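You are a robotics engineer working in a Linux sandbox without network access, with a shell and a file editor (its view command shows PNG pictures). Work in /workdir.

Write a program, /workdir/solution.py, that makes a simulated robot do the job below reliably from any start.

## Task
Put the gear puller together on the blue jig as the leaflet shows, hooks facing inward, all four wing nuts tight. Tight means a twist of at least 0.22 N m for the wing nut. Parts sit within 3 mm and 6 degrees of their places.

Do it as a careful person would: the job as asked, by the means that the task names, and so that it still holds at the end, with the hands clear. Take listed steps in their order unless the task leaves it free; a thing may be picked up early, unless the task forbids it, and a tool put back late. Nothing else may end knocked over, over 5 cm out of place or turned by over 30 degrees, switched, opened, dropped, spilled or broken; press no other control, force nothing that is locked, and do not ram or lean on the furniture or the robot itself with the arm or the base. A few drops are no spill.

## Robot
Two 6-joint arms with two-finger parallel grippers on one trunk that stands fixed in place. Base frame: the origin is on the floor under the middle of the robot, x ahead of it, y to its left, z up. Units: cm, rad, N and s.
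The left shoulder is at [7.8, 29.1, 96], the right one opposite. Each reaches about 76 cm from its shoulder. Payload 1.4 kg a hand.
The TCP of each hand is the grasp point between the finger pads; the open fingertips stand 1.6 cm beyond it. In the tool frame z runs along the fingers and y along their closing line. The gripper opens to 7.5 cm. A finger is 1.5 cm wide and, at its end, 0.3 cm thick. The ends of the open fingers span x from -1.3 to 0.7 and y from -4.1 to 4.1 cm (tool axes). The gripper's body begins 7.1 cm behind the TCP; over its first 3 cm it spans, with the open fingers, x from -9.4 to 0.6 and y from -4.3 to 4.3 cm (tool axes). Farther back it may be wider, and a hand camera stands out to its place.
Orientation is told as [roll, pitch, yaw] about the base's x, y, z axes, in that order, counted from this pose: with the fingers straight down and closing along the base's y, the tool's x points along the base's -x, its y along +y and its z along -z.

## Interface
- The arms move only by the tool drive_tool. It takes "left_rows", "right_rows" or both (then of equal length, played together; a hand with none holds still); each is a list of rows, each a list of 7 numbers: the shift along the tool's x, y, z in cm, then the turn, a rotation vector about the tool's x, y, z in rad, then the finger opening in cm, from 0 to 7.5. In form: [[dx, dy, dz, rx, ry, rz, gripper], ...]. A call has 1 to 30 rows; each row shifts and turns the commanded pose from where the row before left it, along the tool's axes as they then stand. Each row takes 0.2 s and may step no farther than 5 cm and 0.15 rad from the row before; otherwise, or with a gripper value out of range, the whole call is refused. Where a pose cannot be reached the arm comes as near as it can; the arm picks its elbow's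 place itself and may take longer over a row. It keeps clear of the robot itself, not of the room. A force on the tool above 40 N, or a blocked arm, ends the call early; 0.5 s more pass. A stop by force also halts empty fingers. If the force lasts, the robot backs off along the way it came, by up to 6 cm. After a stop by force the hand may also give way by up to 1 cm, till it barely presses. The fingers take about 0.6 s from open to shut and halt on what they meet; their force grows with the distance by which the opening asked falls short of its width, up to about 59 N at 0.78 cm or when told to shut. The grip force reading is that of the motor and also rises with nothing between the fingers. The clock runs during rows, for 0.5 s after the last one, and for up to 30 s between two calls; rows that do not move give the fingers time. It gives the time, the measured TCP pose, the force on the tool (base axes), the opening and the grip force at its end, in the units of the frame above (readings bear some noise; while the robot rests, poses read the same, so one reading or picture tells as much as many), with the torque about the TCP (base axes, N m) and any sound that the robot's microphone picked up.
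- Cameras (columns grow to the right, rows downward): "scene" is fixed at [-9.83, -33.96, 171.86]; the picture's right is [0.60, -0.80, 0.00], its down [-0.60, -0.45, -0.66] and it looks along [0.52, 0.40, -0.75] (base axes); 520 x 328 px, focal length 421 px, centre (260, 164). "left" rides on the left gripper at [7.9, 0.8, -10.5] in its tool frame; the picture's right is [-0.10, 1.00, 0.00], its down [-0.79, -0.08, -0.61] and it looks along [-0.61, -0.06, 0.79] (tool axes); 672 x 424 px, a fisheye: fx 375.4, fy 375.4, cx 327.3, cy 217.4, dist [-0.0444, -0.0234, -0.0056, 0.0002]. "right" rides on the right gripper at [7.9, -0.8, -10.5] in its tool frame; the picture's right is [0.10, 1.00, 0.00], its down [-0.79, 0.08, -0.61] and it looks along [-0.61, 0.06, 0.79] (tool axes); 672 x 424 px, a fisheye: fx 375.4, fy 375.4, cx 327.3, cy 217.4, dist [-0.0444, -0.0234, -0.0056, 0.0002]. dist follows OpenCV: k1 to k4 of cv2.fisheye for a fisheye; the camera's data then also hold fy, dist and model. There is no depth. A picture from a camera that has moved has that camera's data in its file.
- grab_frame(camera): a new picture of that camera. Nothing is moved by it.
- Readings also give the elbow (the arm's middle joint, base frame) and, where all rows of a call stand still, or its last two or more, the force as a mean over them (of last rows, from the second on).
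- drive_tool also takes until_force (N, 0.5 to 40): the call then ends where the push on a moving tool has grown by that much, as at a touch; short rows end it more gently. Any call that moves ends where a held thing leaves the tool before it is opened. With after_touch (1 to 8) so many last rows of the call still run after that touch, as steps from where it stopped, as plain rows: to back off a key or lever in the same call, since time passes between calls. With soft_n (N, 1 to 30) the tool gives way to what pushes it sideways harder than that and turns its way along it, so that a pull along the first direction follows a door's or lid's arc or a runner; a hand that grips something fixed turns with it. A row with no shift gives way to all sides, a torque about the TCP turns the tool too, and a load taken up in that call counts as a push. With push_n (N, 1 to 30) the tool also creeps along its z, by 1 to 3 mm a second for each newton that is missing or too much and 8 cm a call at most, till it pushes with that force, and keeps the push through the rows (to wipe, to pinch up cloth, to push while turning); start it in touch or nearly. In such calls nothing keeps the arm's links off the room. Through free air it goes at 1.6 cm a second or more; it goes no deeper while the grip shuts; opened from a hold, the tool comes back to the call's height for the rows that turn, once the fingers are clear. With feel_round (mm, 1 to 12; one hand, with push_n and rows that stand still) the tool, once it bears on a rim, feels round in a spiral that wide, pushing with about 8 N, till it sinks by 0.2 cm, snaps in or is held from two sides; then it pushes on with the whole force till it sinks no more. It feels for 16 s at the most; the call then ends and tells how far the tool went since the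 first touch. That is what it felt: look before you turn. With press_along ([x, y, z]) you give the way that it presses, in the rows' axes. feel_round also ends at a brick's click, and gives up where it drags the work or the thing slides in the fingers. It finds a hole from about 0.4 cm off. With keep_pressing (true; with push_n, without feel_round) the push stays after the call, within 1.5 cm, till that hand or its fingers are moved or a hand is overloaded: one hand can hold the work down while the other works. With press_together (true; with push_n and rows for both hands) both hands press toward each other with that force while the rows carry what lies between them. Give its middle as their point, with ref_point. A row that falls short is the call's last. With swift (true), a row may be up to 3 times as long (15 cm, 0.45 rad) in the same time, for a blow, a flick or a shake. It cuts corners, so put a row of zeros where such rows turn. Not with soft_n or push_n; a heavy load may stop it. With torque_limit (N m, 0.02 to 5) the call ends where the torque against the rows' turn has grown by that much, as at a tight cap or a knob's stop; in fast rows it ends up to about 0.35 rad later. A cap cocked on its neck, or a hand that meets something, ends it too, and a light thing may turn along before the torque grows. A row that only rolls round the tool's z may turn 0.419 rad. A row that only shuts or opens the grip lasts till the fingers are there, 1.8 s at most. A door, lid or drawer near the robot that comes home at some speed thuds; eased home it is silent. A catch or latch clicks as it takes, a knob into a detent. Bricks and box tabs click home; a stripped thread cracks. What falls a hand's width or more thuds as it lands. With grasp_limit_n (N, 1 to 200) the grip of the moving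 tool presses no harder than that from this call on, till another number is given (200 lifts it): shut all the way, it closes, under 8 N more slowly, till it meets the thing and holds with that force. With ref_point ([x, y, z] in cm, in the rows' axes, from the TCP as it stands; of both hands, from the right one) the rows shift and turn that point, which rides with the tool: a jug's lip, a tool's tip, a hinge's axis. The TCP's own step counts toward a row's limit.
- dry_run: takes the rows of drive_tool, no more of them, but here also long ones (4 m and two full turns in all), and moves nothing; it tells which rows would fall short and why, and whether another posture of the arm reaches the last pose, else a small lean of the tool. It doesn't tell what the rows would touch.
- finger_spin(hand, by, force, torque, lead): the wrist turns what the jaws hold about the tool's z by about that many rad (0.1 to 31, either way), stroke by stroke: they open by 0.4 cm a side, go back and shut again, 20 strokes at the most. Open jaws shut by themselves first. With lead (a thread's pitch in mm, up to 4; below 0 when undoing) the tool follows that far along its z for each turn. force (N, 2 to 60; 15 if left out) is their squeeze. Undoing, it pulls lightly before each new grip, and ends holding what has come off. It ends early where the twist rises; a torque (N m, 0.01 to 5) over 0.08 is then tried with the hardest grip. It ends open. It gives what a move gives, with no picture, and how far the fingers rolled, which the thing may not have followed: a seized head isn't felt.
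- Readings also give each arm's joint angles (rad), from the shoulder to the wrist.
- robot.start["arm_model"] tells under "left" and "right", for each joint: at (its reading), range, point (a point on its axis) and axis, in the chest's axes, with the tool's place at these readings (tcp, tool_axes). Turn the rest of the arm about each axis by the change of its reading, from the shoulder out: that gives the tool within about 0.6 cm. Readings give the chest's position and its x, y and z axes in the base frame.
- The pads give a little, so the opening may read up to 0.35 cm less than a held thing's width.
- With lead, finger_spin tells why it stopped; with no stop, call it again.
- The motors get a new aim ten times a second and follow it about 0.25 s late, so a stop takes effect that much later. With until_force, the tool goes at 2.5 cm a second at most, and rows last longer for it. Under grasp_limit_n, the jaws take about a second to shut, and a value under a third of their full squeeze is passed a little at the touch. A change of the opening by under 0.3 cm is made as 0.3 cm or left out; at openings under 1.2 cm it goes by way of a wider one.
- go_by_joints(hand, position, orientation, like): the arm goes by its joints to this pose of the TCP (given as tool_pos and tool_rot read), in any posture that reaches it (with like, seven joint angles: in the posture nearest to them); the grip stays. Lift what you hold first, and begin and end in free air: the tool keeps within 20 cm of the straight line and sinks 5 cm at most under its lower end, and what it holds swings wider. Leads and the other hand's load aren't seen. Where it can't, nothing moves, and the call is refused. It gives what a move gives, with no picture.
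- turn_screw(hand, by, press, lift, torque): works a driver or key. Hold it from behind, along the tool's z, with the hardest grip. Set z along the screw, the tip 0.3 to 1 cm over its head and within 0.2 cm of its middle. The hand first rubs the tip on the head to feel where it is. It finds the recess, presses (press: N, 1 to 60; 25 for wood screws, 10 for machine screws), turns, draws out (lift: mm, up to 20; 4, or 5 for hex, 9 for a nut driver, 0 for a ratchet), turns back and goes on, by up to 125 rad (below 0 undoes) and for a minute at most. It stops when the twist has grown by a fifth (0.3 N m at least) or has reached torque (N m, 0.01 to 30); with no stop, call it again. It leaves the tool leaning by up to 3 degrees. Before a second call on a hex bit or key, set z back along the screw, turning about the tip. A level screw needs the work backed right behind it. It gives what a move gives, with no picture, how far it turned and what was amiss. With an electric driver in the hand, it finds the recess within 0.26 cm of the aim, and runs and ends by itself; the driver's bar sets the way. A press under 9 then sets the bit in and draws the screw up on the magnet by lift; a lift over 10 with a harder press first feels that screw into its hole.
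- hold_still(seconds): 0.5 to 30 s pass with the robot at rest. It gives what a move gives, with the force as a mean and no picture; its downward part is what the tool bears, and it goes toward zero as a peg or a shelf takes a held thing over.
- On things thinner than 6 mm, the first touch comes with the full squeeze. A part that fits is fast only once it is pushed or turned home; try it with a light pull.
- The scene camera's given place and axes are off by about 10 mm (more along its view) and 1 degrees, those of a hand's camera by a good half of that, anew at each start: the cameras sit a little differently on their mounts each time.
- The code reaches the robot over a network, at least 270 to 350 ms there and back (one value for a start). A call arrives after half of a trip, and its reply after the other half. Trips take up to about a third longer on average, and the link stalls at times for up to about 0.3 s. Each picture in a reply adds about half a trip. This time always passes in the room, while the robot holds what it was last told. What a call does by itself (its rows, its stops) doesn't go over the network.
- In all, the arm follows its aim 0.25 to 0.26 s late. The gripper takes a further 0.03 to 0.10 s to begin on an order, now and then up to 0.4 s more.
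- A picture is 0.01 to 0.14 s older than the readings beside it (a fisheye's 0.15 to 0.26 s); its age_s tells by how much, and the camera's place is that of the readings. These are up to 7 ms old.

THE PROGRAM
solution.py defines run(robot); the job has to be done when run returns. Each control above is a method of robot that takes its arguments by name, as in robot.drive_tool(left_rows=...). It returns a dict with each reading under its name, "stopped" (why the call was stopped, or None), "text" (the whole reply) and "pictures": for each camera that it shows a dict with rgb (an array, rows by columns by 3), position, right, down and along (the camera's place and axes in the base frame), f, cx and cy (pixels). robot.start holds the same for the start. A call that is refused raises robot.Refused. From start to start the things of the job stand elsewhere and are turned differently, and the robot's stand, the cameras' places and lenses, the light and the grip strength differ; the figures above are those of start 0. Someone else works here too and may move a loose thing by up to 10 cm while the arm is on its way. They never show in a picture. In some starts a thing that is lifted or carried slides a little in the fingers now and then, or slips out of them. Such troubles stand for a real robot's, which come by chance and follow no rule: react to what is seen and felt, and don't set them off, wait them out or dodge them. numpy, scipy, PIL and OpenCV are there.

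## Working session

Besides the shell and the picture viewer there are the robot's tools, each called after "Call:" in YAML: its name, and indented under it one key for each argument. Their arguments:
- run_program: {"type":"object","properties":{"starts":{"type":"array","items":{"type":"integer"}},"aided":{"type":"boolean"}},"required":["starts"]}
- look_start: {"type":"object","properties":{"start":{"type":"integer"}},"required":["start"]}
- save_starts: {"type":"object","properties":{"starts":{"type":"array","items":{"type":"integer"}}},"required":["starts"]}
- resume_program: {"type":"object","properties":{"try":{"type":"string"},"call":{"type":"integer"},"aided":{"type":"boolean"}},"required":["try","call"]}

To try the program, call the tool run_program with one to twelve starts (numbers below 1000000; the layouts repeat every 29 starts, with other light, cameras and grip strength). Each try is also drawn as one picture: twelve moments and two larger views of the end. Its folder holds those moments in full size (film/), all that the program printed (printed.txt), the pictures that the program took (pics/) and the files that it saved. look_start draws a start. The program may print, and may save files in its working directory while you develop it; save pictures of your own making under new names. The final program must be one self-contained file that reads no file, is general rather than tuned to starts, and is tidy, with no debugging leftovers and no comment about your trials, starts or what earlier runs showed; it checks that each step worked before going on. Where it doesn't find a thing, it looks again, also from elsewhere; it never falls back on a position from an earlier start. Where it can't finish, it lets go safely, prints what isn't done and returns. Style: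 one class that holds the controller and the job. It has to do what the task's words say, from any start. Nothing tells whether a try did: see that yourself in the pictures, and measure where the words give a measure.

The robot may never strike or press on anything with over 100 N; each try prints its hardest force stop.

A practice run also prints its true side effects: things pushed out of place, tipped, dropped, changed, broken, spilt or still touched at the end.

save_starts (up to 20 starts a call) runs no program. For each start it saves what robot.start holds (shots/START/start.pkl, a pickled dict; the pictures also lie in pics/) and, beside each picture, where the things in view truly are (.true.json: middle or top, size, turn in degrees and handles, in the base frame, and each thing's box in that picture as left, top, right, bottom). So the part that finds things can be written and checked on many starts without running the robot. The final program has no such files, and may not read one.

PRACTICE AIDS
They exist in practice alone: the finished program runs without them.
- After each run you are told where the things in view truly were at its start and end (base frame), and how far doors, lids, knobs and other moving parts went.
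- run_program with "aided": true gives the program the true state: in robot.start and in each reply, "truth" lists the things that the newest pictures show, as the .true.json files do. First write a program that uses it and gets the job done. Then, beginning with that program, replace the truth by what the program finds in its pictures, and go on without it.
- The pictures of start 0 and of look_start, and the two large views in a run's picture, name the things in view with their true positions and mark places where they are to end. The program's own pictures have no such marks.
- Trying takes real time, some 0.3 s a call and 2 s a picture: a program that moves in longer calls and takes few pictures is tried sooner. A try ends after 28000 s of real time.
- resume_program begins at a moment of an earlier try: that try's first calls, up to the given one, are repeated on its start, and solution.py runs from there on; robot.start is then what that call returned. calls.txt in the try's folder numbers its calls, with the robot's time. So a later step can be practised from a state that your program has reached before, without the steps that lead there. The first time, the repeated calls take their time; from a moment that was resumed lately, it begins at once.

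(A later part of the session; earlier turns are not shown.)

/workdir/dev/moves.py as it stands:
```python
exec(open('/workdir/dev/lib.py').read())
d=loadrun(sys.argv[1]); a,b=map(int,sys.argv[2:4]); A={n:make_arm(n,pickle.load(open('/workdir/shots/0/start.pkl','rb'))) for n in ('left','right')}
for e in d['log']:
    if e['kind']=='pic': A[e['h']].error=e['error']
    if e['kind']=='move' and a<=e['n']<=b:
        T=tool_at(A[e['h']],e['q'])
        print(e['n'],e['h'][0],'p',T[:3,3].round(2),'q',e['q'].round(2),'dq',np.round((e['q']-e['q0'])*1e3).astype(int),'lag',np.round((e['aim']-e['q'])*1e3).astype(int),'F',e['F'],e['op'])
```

```bash
cd /workdir && sed -n '286,330p' runs/034_start66/log.txt | cut -c1-200; python3 dev/moves.py 034_start66 415 430; echo; sed -n '80,90p;188,204p' runs/034_start67/log.txt | cut -c1-200;  python3 dev/moves.py 034_start67 105 116;  python3 dev/moves.py 034_start67 303 320
```

```text
413 tap [ -1.9   2.6  24.1 |  0.1   1.2   0.4]
414 sunk [ -1.0  -0.7   1.8 |  0.0   1.1  -0.4]
417 jig 0.76 [  0.5  -0.5   1.2]
417 seat yoke 0.74 [ -0.7   0.0   0.5 |  0.0   0.4  -0.1] else (0.74, array([-0.07,  0.01,  0.06,  0.  ,  0.01, -0.  ]))
STATE s7 417
######## seat 7 jaw t 763.7 cpu 98 real 12.8
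417 === move jaw jaw left False 34.70 [69.8, 43.8, 75.8] 45.35 2.59 763.70
420 refit jaw 0.75 [  0.9  -3.4   0.6 | -0.4   0.0   0.0]
422 reach [  0.8   0.8   0.8 | -0.0  -0.2   0.0]
423 shut 2.59 2.52 58.70
!! 424 drive_tool stopped in row 8 (left hand): the arm was blocked; the commanded pose is now the measured one []
425 !! trouble the arm was stopped
435 refit jaw 0.35 [  0.0  31.4 -10.5 |  0.0  -0.1  -0.6]
441 identify [67.6 47.4] ['jaw t0 m0.85 r3.67', 'jaw t0 m0.86 r3.69']
441 === move jaw jaw left False 22.77 [55.4, 45.9, 75.5] 25.00 1.75 806.90
444 refit jaw 0.84 [ -0.6   1.1   2.3 | -0.2   0.1  -0.2]
450 reach [  4.1   1.5   0.2 |  0.4   0.3  -0.7]
451 shut 1.75 1.77 58.60
453 held jaw 0.74 [ -0.3   0.4  -0.2 | -0.2  -0.6   0.1] 1.77
463 refit jaw 0.74 [  0.8  -0.2   2.5 | -0.1   0.0  -0.1]
463 === move jaw jaw left True 18.20 [38.6, 68.3, 74.6] 40.00 0.85 842.40
466 refit jaw 0.85 [ -0.3  -1.1   0.6 |  0.2  -0.6   1.2]
473 reach [ -3.3  -1.1  -3.3 | -0.6  -0.9  -0.5]
474 shut 0.85 0.00 45.20
475 !! trouble a jaw was missed
483 identify [39.6 68.2] []
483 identify [66.8 24.2] []
483 identify [52.4 33.4] []
483 identify [40. 55.] []
489 review jaw 0.87
489 identify [39.2 67.8] ['jaw t0 m0.67 r2.04', 'jaw t0 m0.67 r2.06']
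489 === move jaw jaw left False 24.34 [39.5, 67.5, 74.6] 25.00 1.75 887.50
492 refit jaw 0.71 [ -0.6   1.5   2.0 | -0.1   0.1   0.0]
497 reach [  1.9  -0.1   0.6 |  0.8   0.7   0.2]
498 shut 1.75 1.77 58.50
500 held jaw 0.77 [ -0.5   0.1   0.0 | -0.2  -0.6   0.5] 1.77
508 refit jaw 0.74 [ -0.5  -2.0   0.0 | -0.5   0.0   0.2]
508 === move jaw jaw left True 19.32 [50.9, 50.8, 75.5] 45.00 0.85 920.60
511 refit jaw 0.88 [  1.5   1.2   1.6 |  0.3  -0.3   0.9]
517 reach [ -2.9  -0.3  -2.1 | -0.6   0.2  -0.1]
518 shut 0.85 0.00 45.20
519 !! trouble a jaw was missed
527 identify [51.2 50.6] ['jaw t0 m0.83 r3.55', 'jaw t0 m0.83 r3.58']
527 === move jaw jaw left True 20.84 [50.9, 50.8, 75.5] 45.00 0.85 954.00
530 refit jaw 0.87 [ -0.4  -0.4   1.7 |  0.1  -0.1   1.3]
415 l p [56.29 17.74 78.24] q [ 0.29  1.05  1.02  0.9   1.44 -1.36] dq [ 2 -3  1  0  0 -2] lag [ 1 -3 -6  1  0  1] F [3.1, -0.7, -1.0] 2.28
416 l p [56.39 17.77 81.38] q [ 0.28  1.02  0.96  0.99  1.44 -1.36] dq [ -2 -37 -56  90   0  -2] lag [  0 -40 -17  24   0   0] F [-0.1, -0.1, -2.6] 2.28
418 l p [65.58 43.13 80.8 ] q [-0.21  0.99  1.2   0.15  1.55 -0.15] dq [-496  -25  244 -837  108 1218] lag [  0  36 -10  -9   2  14] F [-1.3, -0.8, 2.0] 4.37
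421 l p [67.6  43.47 78.43] q [-0.21  1.11  1.07  0.15  1.55 -0.13] dq [   2  118 -132   -9    2   16] lag [  2  31 -19 -23  11  19] F [-7.4, -1.7, 2.0] 4.37
422 l p [69.36 43.8  76.7 ] q [-0.21  1.24  0.9   0.19  1.55 -0.13] dq [   2  123 -173   47    2    0] lag [  5  34 -27  34  16   8] F [-9.3, -2.3, 1.0] 4.37
423 l p [69.42 43.85 76.91] q [-0.21  1.24  0.89  0.2   1.55 -0.13] dq [-2 -1 -7  7 -4  0] lag [-1 -6  2 -6  2 -1] F [-1.2, -0.9, 0.0] 2.52
426 l p [67.52 43.49 82.6 ] q [-0.21  1.13  0.81  0.47  1.55 -0.13] dq [  0 -47 -61 121   0   0] lag [  0 -71 -40 -25  -1   1] F [-0.1, -0.4, -6.0] 2.52
427 l p [54.96 45.95 81.57] q [-0.33  0.68  1.7   0.06  1.47 -0.22] dq [-116 -453  885 -414  -71  -89] lag [ -4 -65  -1 -74 -24 -19] F [6.0, 1.6, -5.2] 2.52
429 l p [55.26 45.8  79.32] q [-0.32  0.73  1.71 -0.01  1.48 -0.22] dq [  5  55  12 -71   2   0] lag [  1   8  11 -93  -4  -2] F [0.2, -0.3, -0.9] 2.52
430 l p [55.14 45.84 78.97] q [-0.32  0.74  1.71 -0.01  1.48 -0.22] dq [-1  7  0 -2  2  0] lag [  0  25 -12 -19  -4   0] F [-4.8, -1.1, 1.8] 2.52

STATE s0 98
######## seat 0 bolt t 159.2 cpu 42 real 4.9
98 === move bolt yoke right False 12.31 [63.2, 7.3, 76.1] 40.50 1.31 159.20
103 refit yoke 0.48 [ -2.4   4.4   1.6 |  0.4  -0.0   0.3]
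110 reach [  1.5  -0.7  -1.8 | -0.1   0.8  -0.0]
111 shut 1.31 1.34 59.10
!! 112 drive_tool stopped in row 8 (right hand): the arm was blocked; the commanded pose is now the measured one []
113 !! trouble the arm was stopped
127 refit yoke 0.31 [ -1.7  -7.3  -2.8 |  0.9   1.1   2.3]
129 identify [ 68.8 -51.4] []
135 review nut 0.61
299 jig 0.78 [  0.7   0.9   0.5]
299 seat link 0.82 [ -0.4   0.4   0.0 | -0.1  -0.7  -0.2] else (0.68, array([ 0.  ,  0.04,  0.15, -0.02,  0.04, -0.  ]))
STATE s6 299
######## seat 6 yoke t 524.6 cpu 57 real 9.6
299 === move yoke yoke right True 2.93 [69.0, -51.4, 75.7] 45.03 1.31 524.60
302 refit yoke 0.58 [ -0.4  -5.1   1.5 |  0.5   0.1  -0.2]
309 reach [ -0.1   0.6   0.7 | -0.1   0.1   0.3]
310 shut 1.31 1.38 59.50
!! 311 drive_tool stopped in row 8 (right hand): the arm was blocked; the commanded pose is now the measured one []
312 !! trouble the arm was stopped
!! 313 drive_tool stopped in row 10 (right hand): the arm was blocked; the commanded pose is now the measured one []
!! 315 drive_tool stopped in row 6 (right hand): the arm was blocked; the commanded pose is now the measured one []
329 refit yoke 0.41 [  0.9  -7.9  -2.0 |  5.6  -2.3   0.7]
335 review link 0.73
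335 review nut 0.65
335 identify [ 51.6 -57. ] ['yoke* t0 m0.60 r2.53', 'yoke* t0 m0.60 r2.53']
335 identify [62.8 23. ] []
105 r p [61.68  4.04 77.42] q [ 0.52  1.27  0.77  0.3   1.27 -0.65] dq [  13  126 -179   47   14   12] lag [ 5 24 -8 17 16 18] F [-7.7, -4.9, 0.3] 3.16
106 r p [61.47  3.96 77.62] q [ 0.52  1.27  0.76  0.33  1.26 -0.65] dq [ -2  -2  -9  24 -12  -1] lag [  0  -8  12   1 -19   1] F [-3.1, -1.3, -0.4] 3.16
107 r p [61.5   3.99 77.66] q [ 0.52  1.27  0.76  0.33  1.26 -0.65] dq [ 0  0 -2  0  0 -4] lag [  0  -8   4  -6   3 -18] F [-2.0, -1.9, -0.4] 3.16
108 r p [61.6   3.76 77.64] q [ 0.52  1.26  0.76  0.33  1.27 -0.65] dq [ 0 -2  4  0 15  4] lag [ 0 -5 -1 -5 14 20] F [-5.1, -3.2, 0.8] 3.16
109 r p [61.47  3.99 77.57] q [ 0.52  1.27  0.75  0.33  1.26 -0.65] dq [  1   6  -9   5 -12   0] lag [ -1 -13  12 -10 -21   0] F [5.5, 2.5, -0.5] 3.16
110 r p [61.51  3.8  77.52] q [ 0.52  1.27  0.76  0.33  1.27 -0.66] dq [ 0 -4  9 -3 11 -7] lag [  2  -3  -7  -2  20 -17] F [-3.1, -1.7, -0.6] 3.16
111 r p [61.56  3.72 77.52] q [ 0.52  1.27  0.76  0.33  1.27 -0.66] dq [-1  0  0  0  0  0] lag [-1 -8  3 -5 -3  2] F [-3.3, -1.7, 0.5] 1.34
114 r p [60.22  2.81 84.42] q [ 0.52  1.19  0.61  0.64  1.28 -0.66] dq [   0  -44 -124  143    0    0] lag [ -1 -72 -17 -56 -16  -3] F [-2.5, -1.2, -6.2] 1.34
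116 r p [ 64.27 -51.96  80.34] q [-0.35  1.11  0.92  0.36  1.5  -0.4 ] dq [-862  -74  316 -281  221  258] lag [  5 -15 -24 -79  -3  10] F [-5.6, 1.7, -3.9] 1.34
303 r p [ 62.25 -51.76  77.83] q [-0.43  1.04  1.22  0.08  1.25 -0.32] dq [  5  59 -14 -61  -5  24] lag [  8  35 -38 -15 -20  16] F [-5.6, 1.9, 1.3] 3.2
304 r p [ 62.84 -51.8   78.37] q [-0.43  1.04  1.21  0.06  1.22 -0.32] dq [ -3   0  -5 -23 -25   0] lag [  0  -8   1 -16 -14  -1] F [1.4, -0.9, 0.0] 3.2
305 r p [ 62.65 -51.66  78.23] q [-0.43  1.04  1.21  0.07  1.22 -0.33] dq [ 1 -1  1 10  0  0] lag [-2 -5 -5 24  3  1] F [0.8, -0.4, -1.4] 3.2
306 r p [ 64.34 -51.52  76.09] q [-0.41  1.16  1.06  0.12  1.25 -0.31] dq [  21  117 -156   52   30   11] lag [  5  26 -18  19  21  17] F [-7.2, 3.2, 1.5] 3.2
307 r p [ 64.48 -51.57  76.34] q [-0.41  1.15  1.05  0.12  1.25 -0.3 ] dq [-1 -1 -5  0 -2 12] lag [ -2  -8   2 -29   0  15] F [-0.1, 0.4, -0.7] 3.2
308 r p [ 64.45 -51.79  76.32] q [-0.41  1.15  1.05  0.12  1.26 -0.31] dq [ 1  0  0  0 14 -9] lag [  1  -6  -4   2  14 -23] F [1.4, -1.1, -0.7] 3.2
309 r p [ 64.47 -51.61  76.35] q [-0.41  1.15  1.05  0.13  1.25 -0.31] dq [ -1   0   0   2 -14   0] lag [ -1  -7  -3  -1 -20   1] F [2.6, -1.0, -0.1] 3.2
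310 r p [ 64.49 -51.52  76.35] q [-0.41  1.15  1.05  0.13  1.25 -0.31] dq [ 1  0  0  0 -3  0] lag [ 1 -7 -4  1  6  0] F [0.2, -0.2, -0.3] 1.38
317 r p [ 59.56 -49.84  82.63] q [-0.41  1.02  0.94  0.61  1.27 -0.31] dq [  0 -16 -20  42   0   0] lag [  0 -79 -55 -18 -20   2] F [0.3, -0.2, -7.8] 1.38
318 r p [ 48.29 -56.06  80.95] q [-0.6   0.7   1.62  0.21  1.39 -0.13] dq [-185 -327  679 -404  115  184] lag [  3  -6 -21 -54 -18  13] F [-1.3, 0.9, -3.3] 1.38
320 r p [ 48.44 -55.93  78.57] q [-0.59  0.74  1.65  0.12  1.38 -0.12] dq [  2  46  32 -87  -6  10] lag [  7   2  -6 -80 -30  21] F [-1.0, -1.7, -2.5] 1.38
```

```bash
cd /workdir && sed -n '355,425p' runs/034_start82/log.txt | cut -c1-200; sed -n '668,680p' runs/034_start82/log.txt | cut -c1-200; sed -n '488,500p' runs/034_start68/log.txt | cut -c1-200; python3 dev/moves.py 034_start68 785 797
```

```text
659 jig 0.66 [  1.7   0.2   1.9]
662 aimed [  2.3  -0.7  16.7 | -0.6  -0.8  -0.1]
663 tap [  1.8   0.1   8.5 | -0.2  -0.5   0.1]
664 tap [  0.7  -1.3   8.5 | -0.1  -0.4  -0.0]
665 tap [  1.0  -1.1   8.4 | -0.2  -0.3  -0.1]
666 tap [  1.7   0.0   8.3 | -0.2  -0.4   0.1]
667 twisted [ -8.0   0.9  -4.2 | -1.5   2.8 -93.4]
669 wobble 0.05
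673 jig None [  0.0   0.0   0.0]
673 nut 0.33 [  0.3   0.0   9.1 |  0.1   0.0  90.6] off [  2.6   3.0  -0.0 | -0.5  -0.5 -10.7]
673 !! trouble a nut is not on its bolt
681 jig None [  0.0   0.0   0.0]
681 jig 0.80 [  1.4  -0.3  -0.5]
681 jig 0.74 [  5.3  -2.8   3.7]
681 nut 0.56 [ -0.0  -0.2   8.4 | -0.0  -0.1 101.4] off [ -0.2   0.3  -0.7 | -0.2   0.0  10.8]
683 jig 0.76 [  3.9  -2.0   2.2]
683 nut 0.76 [  0.1  -0.0   8.6 |  0.0  -0.0 101.3] off [  0.2  -0.1   0.2 |  0.1   0.0  -0.1]
683 stroke 0 left 6 4.28 2.50 35.00
688 swung 0.72 [ -0.0   1.4  -0.1 | -0.1   0.1   0.2]
689 shut 4.28 4.26 50.90
690 twisted True [0.01, 0.11, 0.08] [-16.4   5.0 -18.1 | -2.1   4.8 -89.2]
693 jig 0.67 [  7.2  -3.4  -0.1]
693 nut 0.75 [ -1.3  -0.2   8.6 |  0.0  -0.9   9.6] off [  9.6  -4.2  16.8 | -2.4  -5.0  -2.2]
693 stroke 1 left 5 1.88 0.00 30.00
699 swung 1.30 [ -0.1   1.1   2.7 | -1.0  -0.7   0.3]
700 shut 1.88 1.79 31.60
701 twisted True [-0.04, -0.01, 0.1] [ -0.8  -1.8   0.3 | -0.6  -0.1 -74.3]
704 jig 0.73 [  4.0  -2.3   0.0]
704 nut 0.56 [  0.1   0.1   8.5 | -0.0  -0.0 -54.3] off [ -6.9  -2.4  -0.2 |  0.5   0.8  10.5]
704 stroke 2 left 7 4.28 2.50 45.00
707 swung 0.71 [  2.0  -0.5  -0.0 | -0.1  -1.3   0.0]
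708 shut 4.28 4.22 50.60
709 twisted True [-0.04, 0.01, 0.08] [ -2.8  -0.4  -1.0 | -1.2   0.3 -104.3]
713 jig 0.76 [  2.4  -1.4   0.1]
713 nut 0.73 [  0.2   0.1   7.3 | -0.4  -0.0 -148.9] off [  0.2  -3.2  -0.2 |  0.2   1.2   9.8]
713 stroke 3 left 7 1.88 0.80 40.00
719 swung 0.55 [  0.2   0.7   0.8 |  0.2  -1.3  -0.2]
720 shut 1.88 1.79 31.40
721 twisted True [0.03, -0.03, 0.08] [  0.3  -1.0  -0.4 | -0.0  -0.4 -104.5]
724 jig 0.72 [  3.0  -1.6   0.5]
724 nut 0.71 [  0.1   0.0   7.1 | -0.0   0.0 107.1] off [  3.1   2.1   0.1 |  0.1   0.0   0.5]
724 stroke 4 left 6 4.28 2.50 35.00
726 swung 0.83 [ -0.0   1.6  -0.0 | -0.5  -0.2   0.1]
727 shut 4.28 4.26 51.20
728 twisted True [0.01, -0.02, 0.09] [ -1.4  -0.3   0.0 |  0.1   0.4 -89.6]
731 jig 0.62 [  3.0  -2.7   0.7]
731 nut 0.76 [  0.3  -0.0   7.4 |  0.0   0.1  17.6] off [ -1.0   2.3  -0.2 | -0.1  -0.2   0.1]
731 stroke 5 left 5 1.88 0.00 30.00
733 swung 0.25 [ -0.3  -0.1   0.5 | -0.1   0.1  -0.0]
734 shut 1.88 1.79 31.60
735 twisted True [-0.05, -0.01, 0.11] [ -1.0   1.6  -0.4 |  0.2   0.4 -74.3]
739 jig 0.76 [  3.8  -2.3   0.6]
739 nut 0.72 [  0.0   0.1   6.2 |  0.1   0.1 -55.5] off [ -2.4  -1.1  -1.5 |  0.2  -0.6   1.2]
739 stroke 6 left 7 4.28 2.50 40.00
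744 swung 3.76 [ -5.4  -2.4  -3.6 |  1.3  -1.0  -0.8]
744 !! trouble the fingers did not get round a nut
752 jig 0.74 [  2.5   0.3   0.9]
752 jig 0.77 [  1.4  -0.5  -0.2]
752 jig 0.74 [  3.5  -2.0   1.8]
752 nut 0.76 [  0.2  -0.4   6.2 |  0.1   0.1 -55.9] off [ -3.6  -2.1  -0.5 |  0.1   0.2  -0.3]
754 jig 0.74 [  3.4  -2.3   1.8]
754 nut 0.80 [  0.2   0.0   6.6 | -0.0   0.1 -56.1] off [ -0.3   0.2   0.4 | -0.1  -0.1  -0.1]
754 stroke 0 left 7 4.28 2.50 40.00
760 swung 3.20 [ -2.2   6.1  -5.1 |  0.5  -1.0   0.4]
760 !! trouble the fingers did not get round a nut
768 jig 0.72 [  4.4  -1.4   0.7]
768 jig 0.77 [  0.8   0.5  -0.1]
768 jig 0.73 [  5.2  -2.6   3.6]
768 nut 0.70 [ -0.1  -0.1   6.3 |  0.1  -0.1 -46.0] off [ -3.9  -2.0  -2.2 |  0.2  -0.1  10.1]
770 jig 0.74 [  3.5  -2.4   1.9]
770 nut 0.84 [  0.0  -0.0   6.5 |  0.0  -0.0 -46.2] off [ -0.0   0.2   0.2 | -0.1   0.1  -0.2]
1125 proof [0.08, 0.12, 0.28] 0.10
1126 proof [0.1, 0.1, 0.23] 0.10
1127 proof [-0.02, -0.03, 0.18] 0.10
1128 proof [0.0, -0.05, 0.3] 0.10
1129 proof [0.02, -0.01, 0.29] 0.10
1132 jig None [  0.0   0.0   0.0]
1132 nut 0.20 [ -0.6   0.1   9.0 | -0.2  -0.0  39.7] off [  3.8   4.6   6.2 | -2.2   0.3 -67.0]
1132 !! trouble a nut is not on its bolt
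!! 1134 drive_tool stopped in row 21 (left hand): the arm was blocked; the commanded pose is now the measured one []
1139 jig 0.75 [  0.2  -0.9   0.1]
1139 jig 0.74 [  1.3  -1.6   1.3]
1139 nut 0.73 [  0.4   0.2  -0.3 |  0.1   0.2 117.2] off [  0.8  -0.5  -9.3 |  0.2  -0.0  77.5]
1141 jig 0.73 [  1.5  -1.6   1.2]
778 proof [0.22, -0.24, 0.41] 0.10
779 proof [0.24, -0.3, 0.49] 0.10
782 jig 0.57 [ -0.6  -0.3   2.4]
782 nut 0.46 [  0.1   0.2   0.4 | -0.0   0.1  80.5] off [ -2.1   2.4  -0.6 | -1.1  -1.5  15.3]
STATE s16 783
######## seat 16 nut t 1438.6 cpu 116 real 27.9
783 === move nut nut right True 4.21 [52.9, -21.8, 75.0] 35.00 1.88 1438.60
786 refit nut 0.74 [  0.4  -0.4  -0.0 |  0.0   0.1   0.7]
!! 793 drive_tool stopped in row 2 (right hand): the force on the tool passed its limit at 40 N (the readings are from after the stop); the commanded pose is now the measured one []
794 !! trouble the arm was stopped
802 review nut 0.63
802 identify [ 53.2 -21.8] ['nut t0 m0.75 r1.44', 'nut t0 m0.75 r1.45']
802 === move nut nut right True 4.28 [52.9, -21.8, 75.0] 30.00 1.88 1471.40
787 r p [ 52.47 -20.34  78.72] q [0.32 0.96 1.22 0.95 2.08 1.59] dq [ -36   27   59 -109    4  -46] lag [ -1  22  15 -21  21  -9] F [0.3, 0.9, 1.3] 3.63
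788 r p [ 52.27 -19.92  78.96] q [0.33 0.95 1.21 0.97 2.08 1.6 ] dq [ 9 -2 -7 18 -2 16] lag [ 9 -4 -2 12 -1 12] F [-2.3, -2.5, -0.7] 3.63
789 r p [ 53.05 -21.24  77.27] q [0.29 0.97 1.25 0.88 2.08 1.56] dq [-31  21  33 -91   2 -45] lag [-10  24  23 -30   5 -16] F [-0.2, 0.1, 2.3] 3.63
790 r p [ 52.85 -21.3   77.37] q [0.3  0.97 1.25 0.89 2.09 1.57] dq [ 1 -2  0 12  2  7] lag [ 2 -4 -9 19 22 17] F [-2.5, -1.0, -0.2] 3.63
791 r p [ 52.86 -21.14  77.32] q [0.3  0.97 1.25 0.89 2.08 1.57] dq [ 0  0  0 -1 -9  7] lag [ -3  -4  -8  -1 -22  10] F [-3.5, -0.6, 0.2] 3.63
792 r p [ 53.03 -21.25  77.55] q [0.3  0.97 1.24 0.89 2.09 1.56] dq [  2   0  -5   1  14 -11] lag [  1  -4  -3  -1  19 -15] F [-3.9, -1.2, -0.2] 3.63
795 r p [ 52.59 -21.4   76.87] q [0.3  0.99 1.24 0.9  2.09 1.56] dq [ 0 -1  0  9  0 -2] lag [  0  -3  -8 -10   0   0] F [-0.4, -0.6, -0.1] 4.44
796 r p [ 52.75 -21.39  84.2 ] q [0.3  0.89 1.13 1.11 2.09 1.56] dq [  -1 -101 -114  209    0   -1] lag [  0 -37 -17  19   0  -3] F [-0.8, 0.7, -2.6] 4.44
797 r p [ 51.7  -23.88  85.1 ] q [ 0.11  0.73  1.33  0.86  1.25 -0.8 ] dq [ -190  -155   201  -244  -845 -2362] lag [ -9 -35  11 -19 -18 -21] F [5.7, 0.7, -0.2] 7.5
```

```bash
cd /workdir && grep -h 'go_by_joints' runs/*/log.txt | cut -c1-200 | sort | uniq -c | sort -rn | head; cat dev/sub.py; cat tmp/s1.py; python3 tmp/s1.py washer | tail -80; python3 dev/moves.py 034_start82 1128 1137
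```

```text
      1 !! 3197 go_by_joints stopped (left hand): the held thing left the tool; the commanded pose is now the measured one []
      1 !! 1861 go_by_joints stopped (left hand): the held thing left the tool; the commanded pose is now the measured one []
def sub(p,*pairs):
    s=open(p).read()
    for a,b in zip(pairs[::2],pairs[1::2]):
        assert s.count(a)==1,(p,a,s.count(a))
        s=s.replace(a,b)
    open(p,'w').write(s)
import glob,re,sys
rows=[]
for f in sorted(glob.glob('/workdir/runs/03[24]_*/log.txt')):
    cur=None
    for l in open(f):
        w=l.split()
        if '=== move' in l:
            cur=dict(run=f.split('/')[-2],n=w[0],kind=w[4],arm=w[5],seat=w[6]=='True',cost=float(w[7]),tilt=float(w[-3]),aims=0,tr='',taps=[],held=''); rows.append(cur)
        elif cur and len(w)>1:
            if w[1]=='aimed': cur['aims']+=1
            if w[1]=='tap': cur['taps'].append(float(l.split('[')[1].split()[2]))
            if w[1]=='held' and not cur['held']: cur['held']=l[l.index('['):l.index(']')+1]
            if 'trouble' in l and not cur['tr']: cur['tr']=l.split('trouble')[1].strip()
for k in sys.argv[1:]:
    for r in sorted((r for r in rows if r['kind']==k and r['aims']),key=lambda r:r['tilt']): print(r['run'],r['n'],k,r['arm'],'tilt %.0f'%r['tilt'],'aims',r['aims'],r['held'],r['taps'][:7],r['tr'])
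032_start51 578 washer right tilt -5 aims 1 [  0.7   1.2  -0.1 |  1.1  -0.3   0.9] [5.7] 
032_start51 596 washer right tilt -5 aims 1 [  0.8   1.6   0.0 |  0.7  -0.6   0.5] [4.8] 
034_start71 548 washer right tilt -5 aims 1 [ -0.8   0.1  -0.1 | -0.1   1.1   0.2] [8.4] 
032_start42 507 washer right tilt -5 aims 1 [ -0.3   0.8  -0.0 | -0.8   0.3  -0.5] [2.8] 
032_start42 527 washer right tilt -5 aims 1 [  0.4   0.5  -0.7 |  0.3  -0.0   0.2] [6.6] 
034_start71 568 washer right tilt -5 aims 1 [  0.7   0.7  -0.8 | -0.7  -0.8   1.2] [8.9] 
032_start51 616 washer right tilt 0 aims 1 [ -0.9   0.1   0.3 | -1.2   0.7   0.6] [5.5] 
034_start77 500 washer left tilt 5 aims 1 [ -0.4  -0.3   0.2 |  1.3  -0.4  -0.5] [10.1] a washer is not on its seat
034_start77 475 washer left tilt 5 aims 1 [ -0.3  -0.5   0.1 |  0.8  -0.4   0.0] [5.6] 
034_start77 535 washer left tilt 5 aims 1 [ -0.4  -0.7   0.3 | -0.6  -0.2  -0.4] [9.8] 
034_start77 563 washer left tilt 5 aims 1 [ -0.4  -0.4   0.3 |  0.3   0.7   0.1] [10.9] 
032_start33 858 washer left tilt 5 aims 1 [ -0.2   1.2  -0.8 |  0.5   0.1  -0.3] [8.9] 
032_start48 527 washer left tilt 5 aims 2 [ -0.2  -0.5   0.1 | -0.6  -0.2  -0.4] [3.8, 7.3] 
032_start51 637 washer right tilt 5 aims 1 [  0.9   0.8  -0.1 |  1.7  -0.1   1.2] [8.6] 
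032_start48 551 washer left tilt 5 aims 1 [ -0.4   0.0  -0.2 |  1.5   0.1  -0.4] [9.0] 
034_start76 459 washer left tilt 5 aims 1 [  0.5   0.7  -1.1 | -0.5   0.3   0.5] [8.4] 
032_start48 574 washer left tilt 5 aims 1 [ -0.3  -0.7   0.3 | -0.0   0.2   0.1] [8.7] 
032_start48 598 washer left tilt 5 aims 1 [ -0.4  -0.4   0.3 |  0.7   0.4  -0.4] [10.2] 
032_start39 609 washer right tilt 5 aims 1 [ -0.1  -1.0   0.0 |  1.6  -0.4  -0.1] [9.9] 
034_start68 531 washer right tilt 5 aims 1 [  0.5   0.0  -0.0 | -0.2  -0.2   0.5] [5.6] 
034_start83 595 washer right tilt 5 aims 1 [  0.5   0.3  -0.3 | -0.7  -0.2   0.4] [7.3] 
034_start73 416 washer right tilt 5 aims 1 [  0.3   0.3  -0.2 |  0.3   0.1  -0.0] [10.3] a washer is not on its seat
034_start73 455 washer right tilt 5 aims 1 [  0.2  -0.6   0.5 |  0.4   0.1  -0.1] [10.4] 
034_start73 482 washer right tilt 5 aims 1 [  0.4  -0.3   0.3 | -0.5  -0.8   0.3] [9.9] 
034_start67 585 washer right tilt 5 aims 2 [ -0.1  -0.1  -0.4 |  2.7   0.1   0.1] [9.8, 7.2] 
034_start73 391 washer right tilt 5 aims 1 [  0.3  -1.3   0.7 | -0.6  -0.6  -0.3] [8.0] a washer is not on its seat
032_start33 826 washer left tilt 10 aims 1 [ -0.2  -0.1  -0.1 |  1.0  -0.8  -0.4] [10.9] 
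034_start76 437 washer left tilt 10 aims 1 [  0.6  -1.0  -0.3 | -0.1  -0.7   0.1] [9.4] 
032_start53 610 washer right tilt 10 aims 1 [ -0.1  -0.9   0.2 |  0.6   0.3   0.2] [4.5] 
032_start39 589 washer right tilt 10 aims 1 [ -0.2  -0.3  -0.4 |  1.2   0.6   0.4] [5.1] 
034_start68 504 washer right tilt 10 aims 1 [  0.5  -0.2   0.1 | -0.1  -1.2  -0.2] [10.6] 
034_start82 625 washer right tilt 10 aims 1 [  0.6  -0.5  -0.2 | -0.2  -0.6   0.5] [8.3] 
034_start67 560 washer right tilt 15 aims 1 [  0.1   0.4  -0.3 |  1.3  -0.3   0.1] [10.0] 
034_start76 492 washer left tilt 15 aims 1 [  0.3  -1.1   0.8 | -0.4   0.1   0.3] [7.5] 
032_start33 879 washer left tilt 15 aims 1 [ -0.3  -0.9   0.3 | -0.3   0.1  -0.0] [9.1] 
034_start83 571 washer right tilt 15 aims 1 [  0.5  -0.8   1.0 | -0.2  -1.1  -0.7] [5.4] 
032_start29 458 washer left tilt 15 aims 1 [ -0.1  -0.4   0.4 | -1.5  -0.8  -0.5] [10.3] 
032_start32 561 washer right tilt 15 aims 1 [  0.1  -0.2  -0.7 | -1.6   0.9  -0.8] [5.9] 
034_start85 401 washer left tilt 20 aims 2 [ -0.6  -0.1   0.7 |  0.4   0.2   0.1] [10.2, 9.9] 
034_start61 821 washer left tilt 20 aims 1 [ -0.2  -1.4   0.8 | -1.9   0.2  -0.3] [9.9] a washer is not on its seat
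032_start42 467 washer right tilt 20 aims 1 [  0.4   0.4  -0.4 | -0.5   0.0   0.3] [4.7] 
034_start71 497 washer right tilt 20 aims 1 [  0.6   0.4  -0.2 | -1.0  -0.5   0.1] [9.9] 
032_start42 488 washer right tilt 20 aims 1 [ -0.3   0.6   0.2 | -0.6   0.8  -0.5] [3.1] 
032_start29 484 washer left tilt 20 aims 1 [ -0.1  -0.4   0.8 | -1.0  -0.9  -0.7] [10.2] 
032_start29 535 washer right tilt 25 aims 1 [ -0.0   0.5   0.3 |  0.8  -0.1   0.1] [4.1] 
034_start76 514 washer left tilt 25 aims 1 [  0.3  -0.1   0.3 | -1.3  -1.0  -0.8] [10.7] 
032_start33 900 washer left tilt 25 aims 1 [ -0.3  -0.1   0.3 | -0.8  -0.4  -0.0] [11.5] 
034_start68 484 washer right tilt 25 aims 1 [  0.4   0.0   0.3 | -0.8  -0.8  -0.7] [6.1] 
032_start53 587 washer right tilt 25 aims 1 [ -0.1  -0.4  -0.2 | -0.1  -0.6  -0.2] [11.2] 
034_start66 980 washer left tilt 25 aims 1 [ -0.4  -0.4  -0.1 | -0.8   0.7   0.7] [9.3] no way was found to bring a washer to its place
034_start82 602 washer right tilt 25 aims 1 [ -0.6  -0.1   0.0 | -0.6   1.2  -0.9] [5.8] 
034_start71 526 washer right tilt 25 aims 1 [ -0.7   0.6   0.3 |  1.7   1.2  -0.5] [9.7] 
032_start39 569 washer right tilt 25 aims 1 [ -0.0   0.6   0.6 | -0.0   1.1  -0.9] [4.7] 
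034_start68 460 washer right tilt 30 aims 1 [  0.5  -0.4   1.0 | -0.8  -1.8  -1.5] [5.0] 
034_start85 443 washer left tilt 30 aims 1 [ -0.5  -0.1   1.2 | -0.6  -1.3  -0.4] [11.2] 
032_start32 484 washer left tilt 30 aims 1 [ -0.3  -0.9   1.4 | -0.4   2.7   2.0] [10.5] 
032_start32 540 washer right tilt 30 aims 1 [ -0.1  -0.6   0.4 |  0.3   1.1   0.7] [5.4] 
032_start53 497 washer left tilt 30 aims 3 [ -0.4  -0.3   0.7 | -1.2   1.7   1.6] [10.9, 11.4, 11.3] 
034_start83 525 washer right tilt 30 aims 1 [  0.6  -0.1   0.8 | -0.4  -0.7  -0.8] [10.0] 
034_start82 489 washer left tilt 30 aims 3 [ -1.0   0.0   0.9 | -1.0   0.1   0.7] [10.4, 11.0, 11.6] 
034_start83 547 washer right tilt 30 aims 1 [  0.5  -0.3   0.9 | -0.3  -0.7  -1.1] [9.8] 
034_start85 525 washer right tilt 30 aims 1 [  0.2   0.8   0.6 |  1.0  -1.0   0.8] [10.6] 
032_start39 550 washer right tilt 30 aims 1 [  0.0  -0.5  -0.0 | -0.1   0.5   0.4] [5.5] 
034_start67 534 washer right tilt 30 aims 1 [ -0.1   0.1  -0.2 |  0.6  -0.2  -0.2] [10.2] 
034_start67 513 washer right tilt 30 aims 1 [ -0.1  -0.1   0.2 |  1.3   0.1   0.1] [4.9] 
032_start29 509 washer left tilt 30 aims 1 [ -0.0  -0.5   0.8 | -0.8  -0.3  -0.0] [10.7] 
032_start53 557 washer right tilt 35 aims 1 [ -0.1  -0.3  -0.1 | -0.2  -1.2  -1.0] [11.0] 
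034_start61 417 washer left tilt 35 aims 3 [ -0.3   0.3  -0.5 | -1.5  -0.8  -0.2] [9.2, 9.9, 8.1] a washer is not on its seat
034_start66 640 washer left tilt 35 aims 7 [ -0.4  -0.5   1.7 | -1.4   2.1   1.8] [10.0, 9.0, 9.1, 8.4, 8.7, 9.3, 7.9] a washer would not go into its place
034_start61 856 washer right tilt 40 aims 2 [  0.8   0.1   0.5 | -0.5   1.2   0.6] [10.6, 10.3] a washer is not on its seat
034_start82 545 washer right tilt 40 aims 3 [  0.5  -0.0   0.6 | -0.4   0.7   0.3] [10.5, 10.2, 8.6] 
034_start85 474 washer left tilt 40 aims 3 [  0.1   0.3   0.6 |  2.6  -2.3  -1.9] [10.6, 10.1, 10.6] 
034_start66 753 washer left tilt 40 aims 7 [ -0.3  -0.3   2.2 | -0.3   1.9   1.4] [10.6, 10.0, 9.6, 9.0, 9.4, 9.6, 9.6] a washer is not on its seat
032_start32 516 washer right tilt 40 aims 1 [  0.0  -0.0  -1.1 |  0.3   0.2  -0.1] [10.8] 
034_start61 503 washer right tilt 40 aims 4 [ -0.7   0.1   0.1 |  1.7   2.2  -1.6] [12.5, 10.5, 10.8, 7.8] a washer is not on its seat
034_start66 862 washer left tilt 40 aims 1 [  0.3  -0.1   1.5 | -0.2  -0.1   0.2] [12.5] 
034_start61 694 washer left tilt 45 aims 7 [  0.3  -1.0   4.5 | -2.6   2.5   2.0] [10.8, 9.4, 9.4, 9.5, 9.5, 9.4, 10.3] a washer would not go into its place
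034_start66 892 washer left tilt 46 aims 2 [  0.1  -0.7   4.1 | -0.8   0.6   0.6] [10.9] a washer slipped
1128 l p [53.53  8.78 81.03] q [ 0.34  1.18  0.66  1.33  1.21 -1.22] dq [ -1  10 -21  12  -1  -3] lag [  0  41 -20  21  -5 -38] F [-8.6, 2.9, 0.4] 1.79
1129 l p [53.6   8.77 81.03] q [ 0.34  1.19  0.65  1.34  1.21 -1.22] dq [  0   8 -15   9   0  -4] lag [  1  44 -26  26  -5 -37] F [-7.8, 1.9, 1.1] 1.79
1130 l p [53.76  8.73 81.07] q [ 0.34  1.2   0.63  1.34  1.21 -1.22] dq [ -1   9 -19   7   0   0] lag [ -1 -11  14  -9   3   2] F [-4.8, 1.7, -0.5] 3.19
1131 l p [52.97  8.99 80.7 ] q [ 0.34  1.29  0.47  1.47  1.21 -1.22] dq [   1   87 -158  131    0    2] lag [  0 -42  27 -20   0  -1] F [3.0, -1.5, -0.7] 3.19
1133 l p [53.73  8.7  80.8 ] q [ 0.34  1.32  0.39  1.49  1.21 -1.22] dq [  0  35 -76  14   0   0] lag [  1 -34  69 -13   1   1] F [7.0, -1.7, 1.9] 4.03
1136 l p [50.63  9.88 88.42] q [0.38 0.79 1.11 1.04 1.57 0.06] dq [ -45  -87   84 -150 -221 -819] lag [-11 -36  14 -13 -20 -25] F [6.0, -3.4, 0.9] 7.49
```

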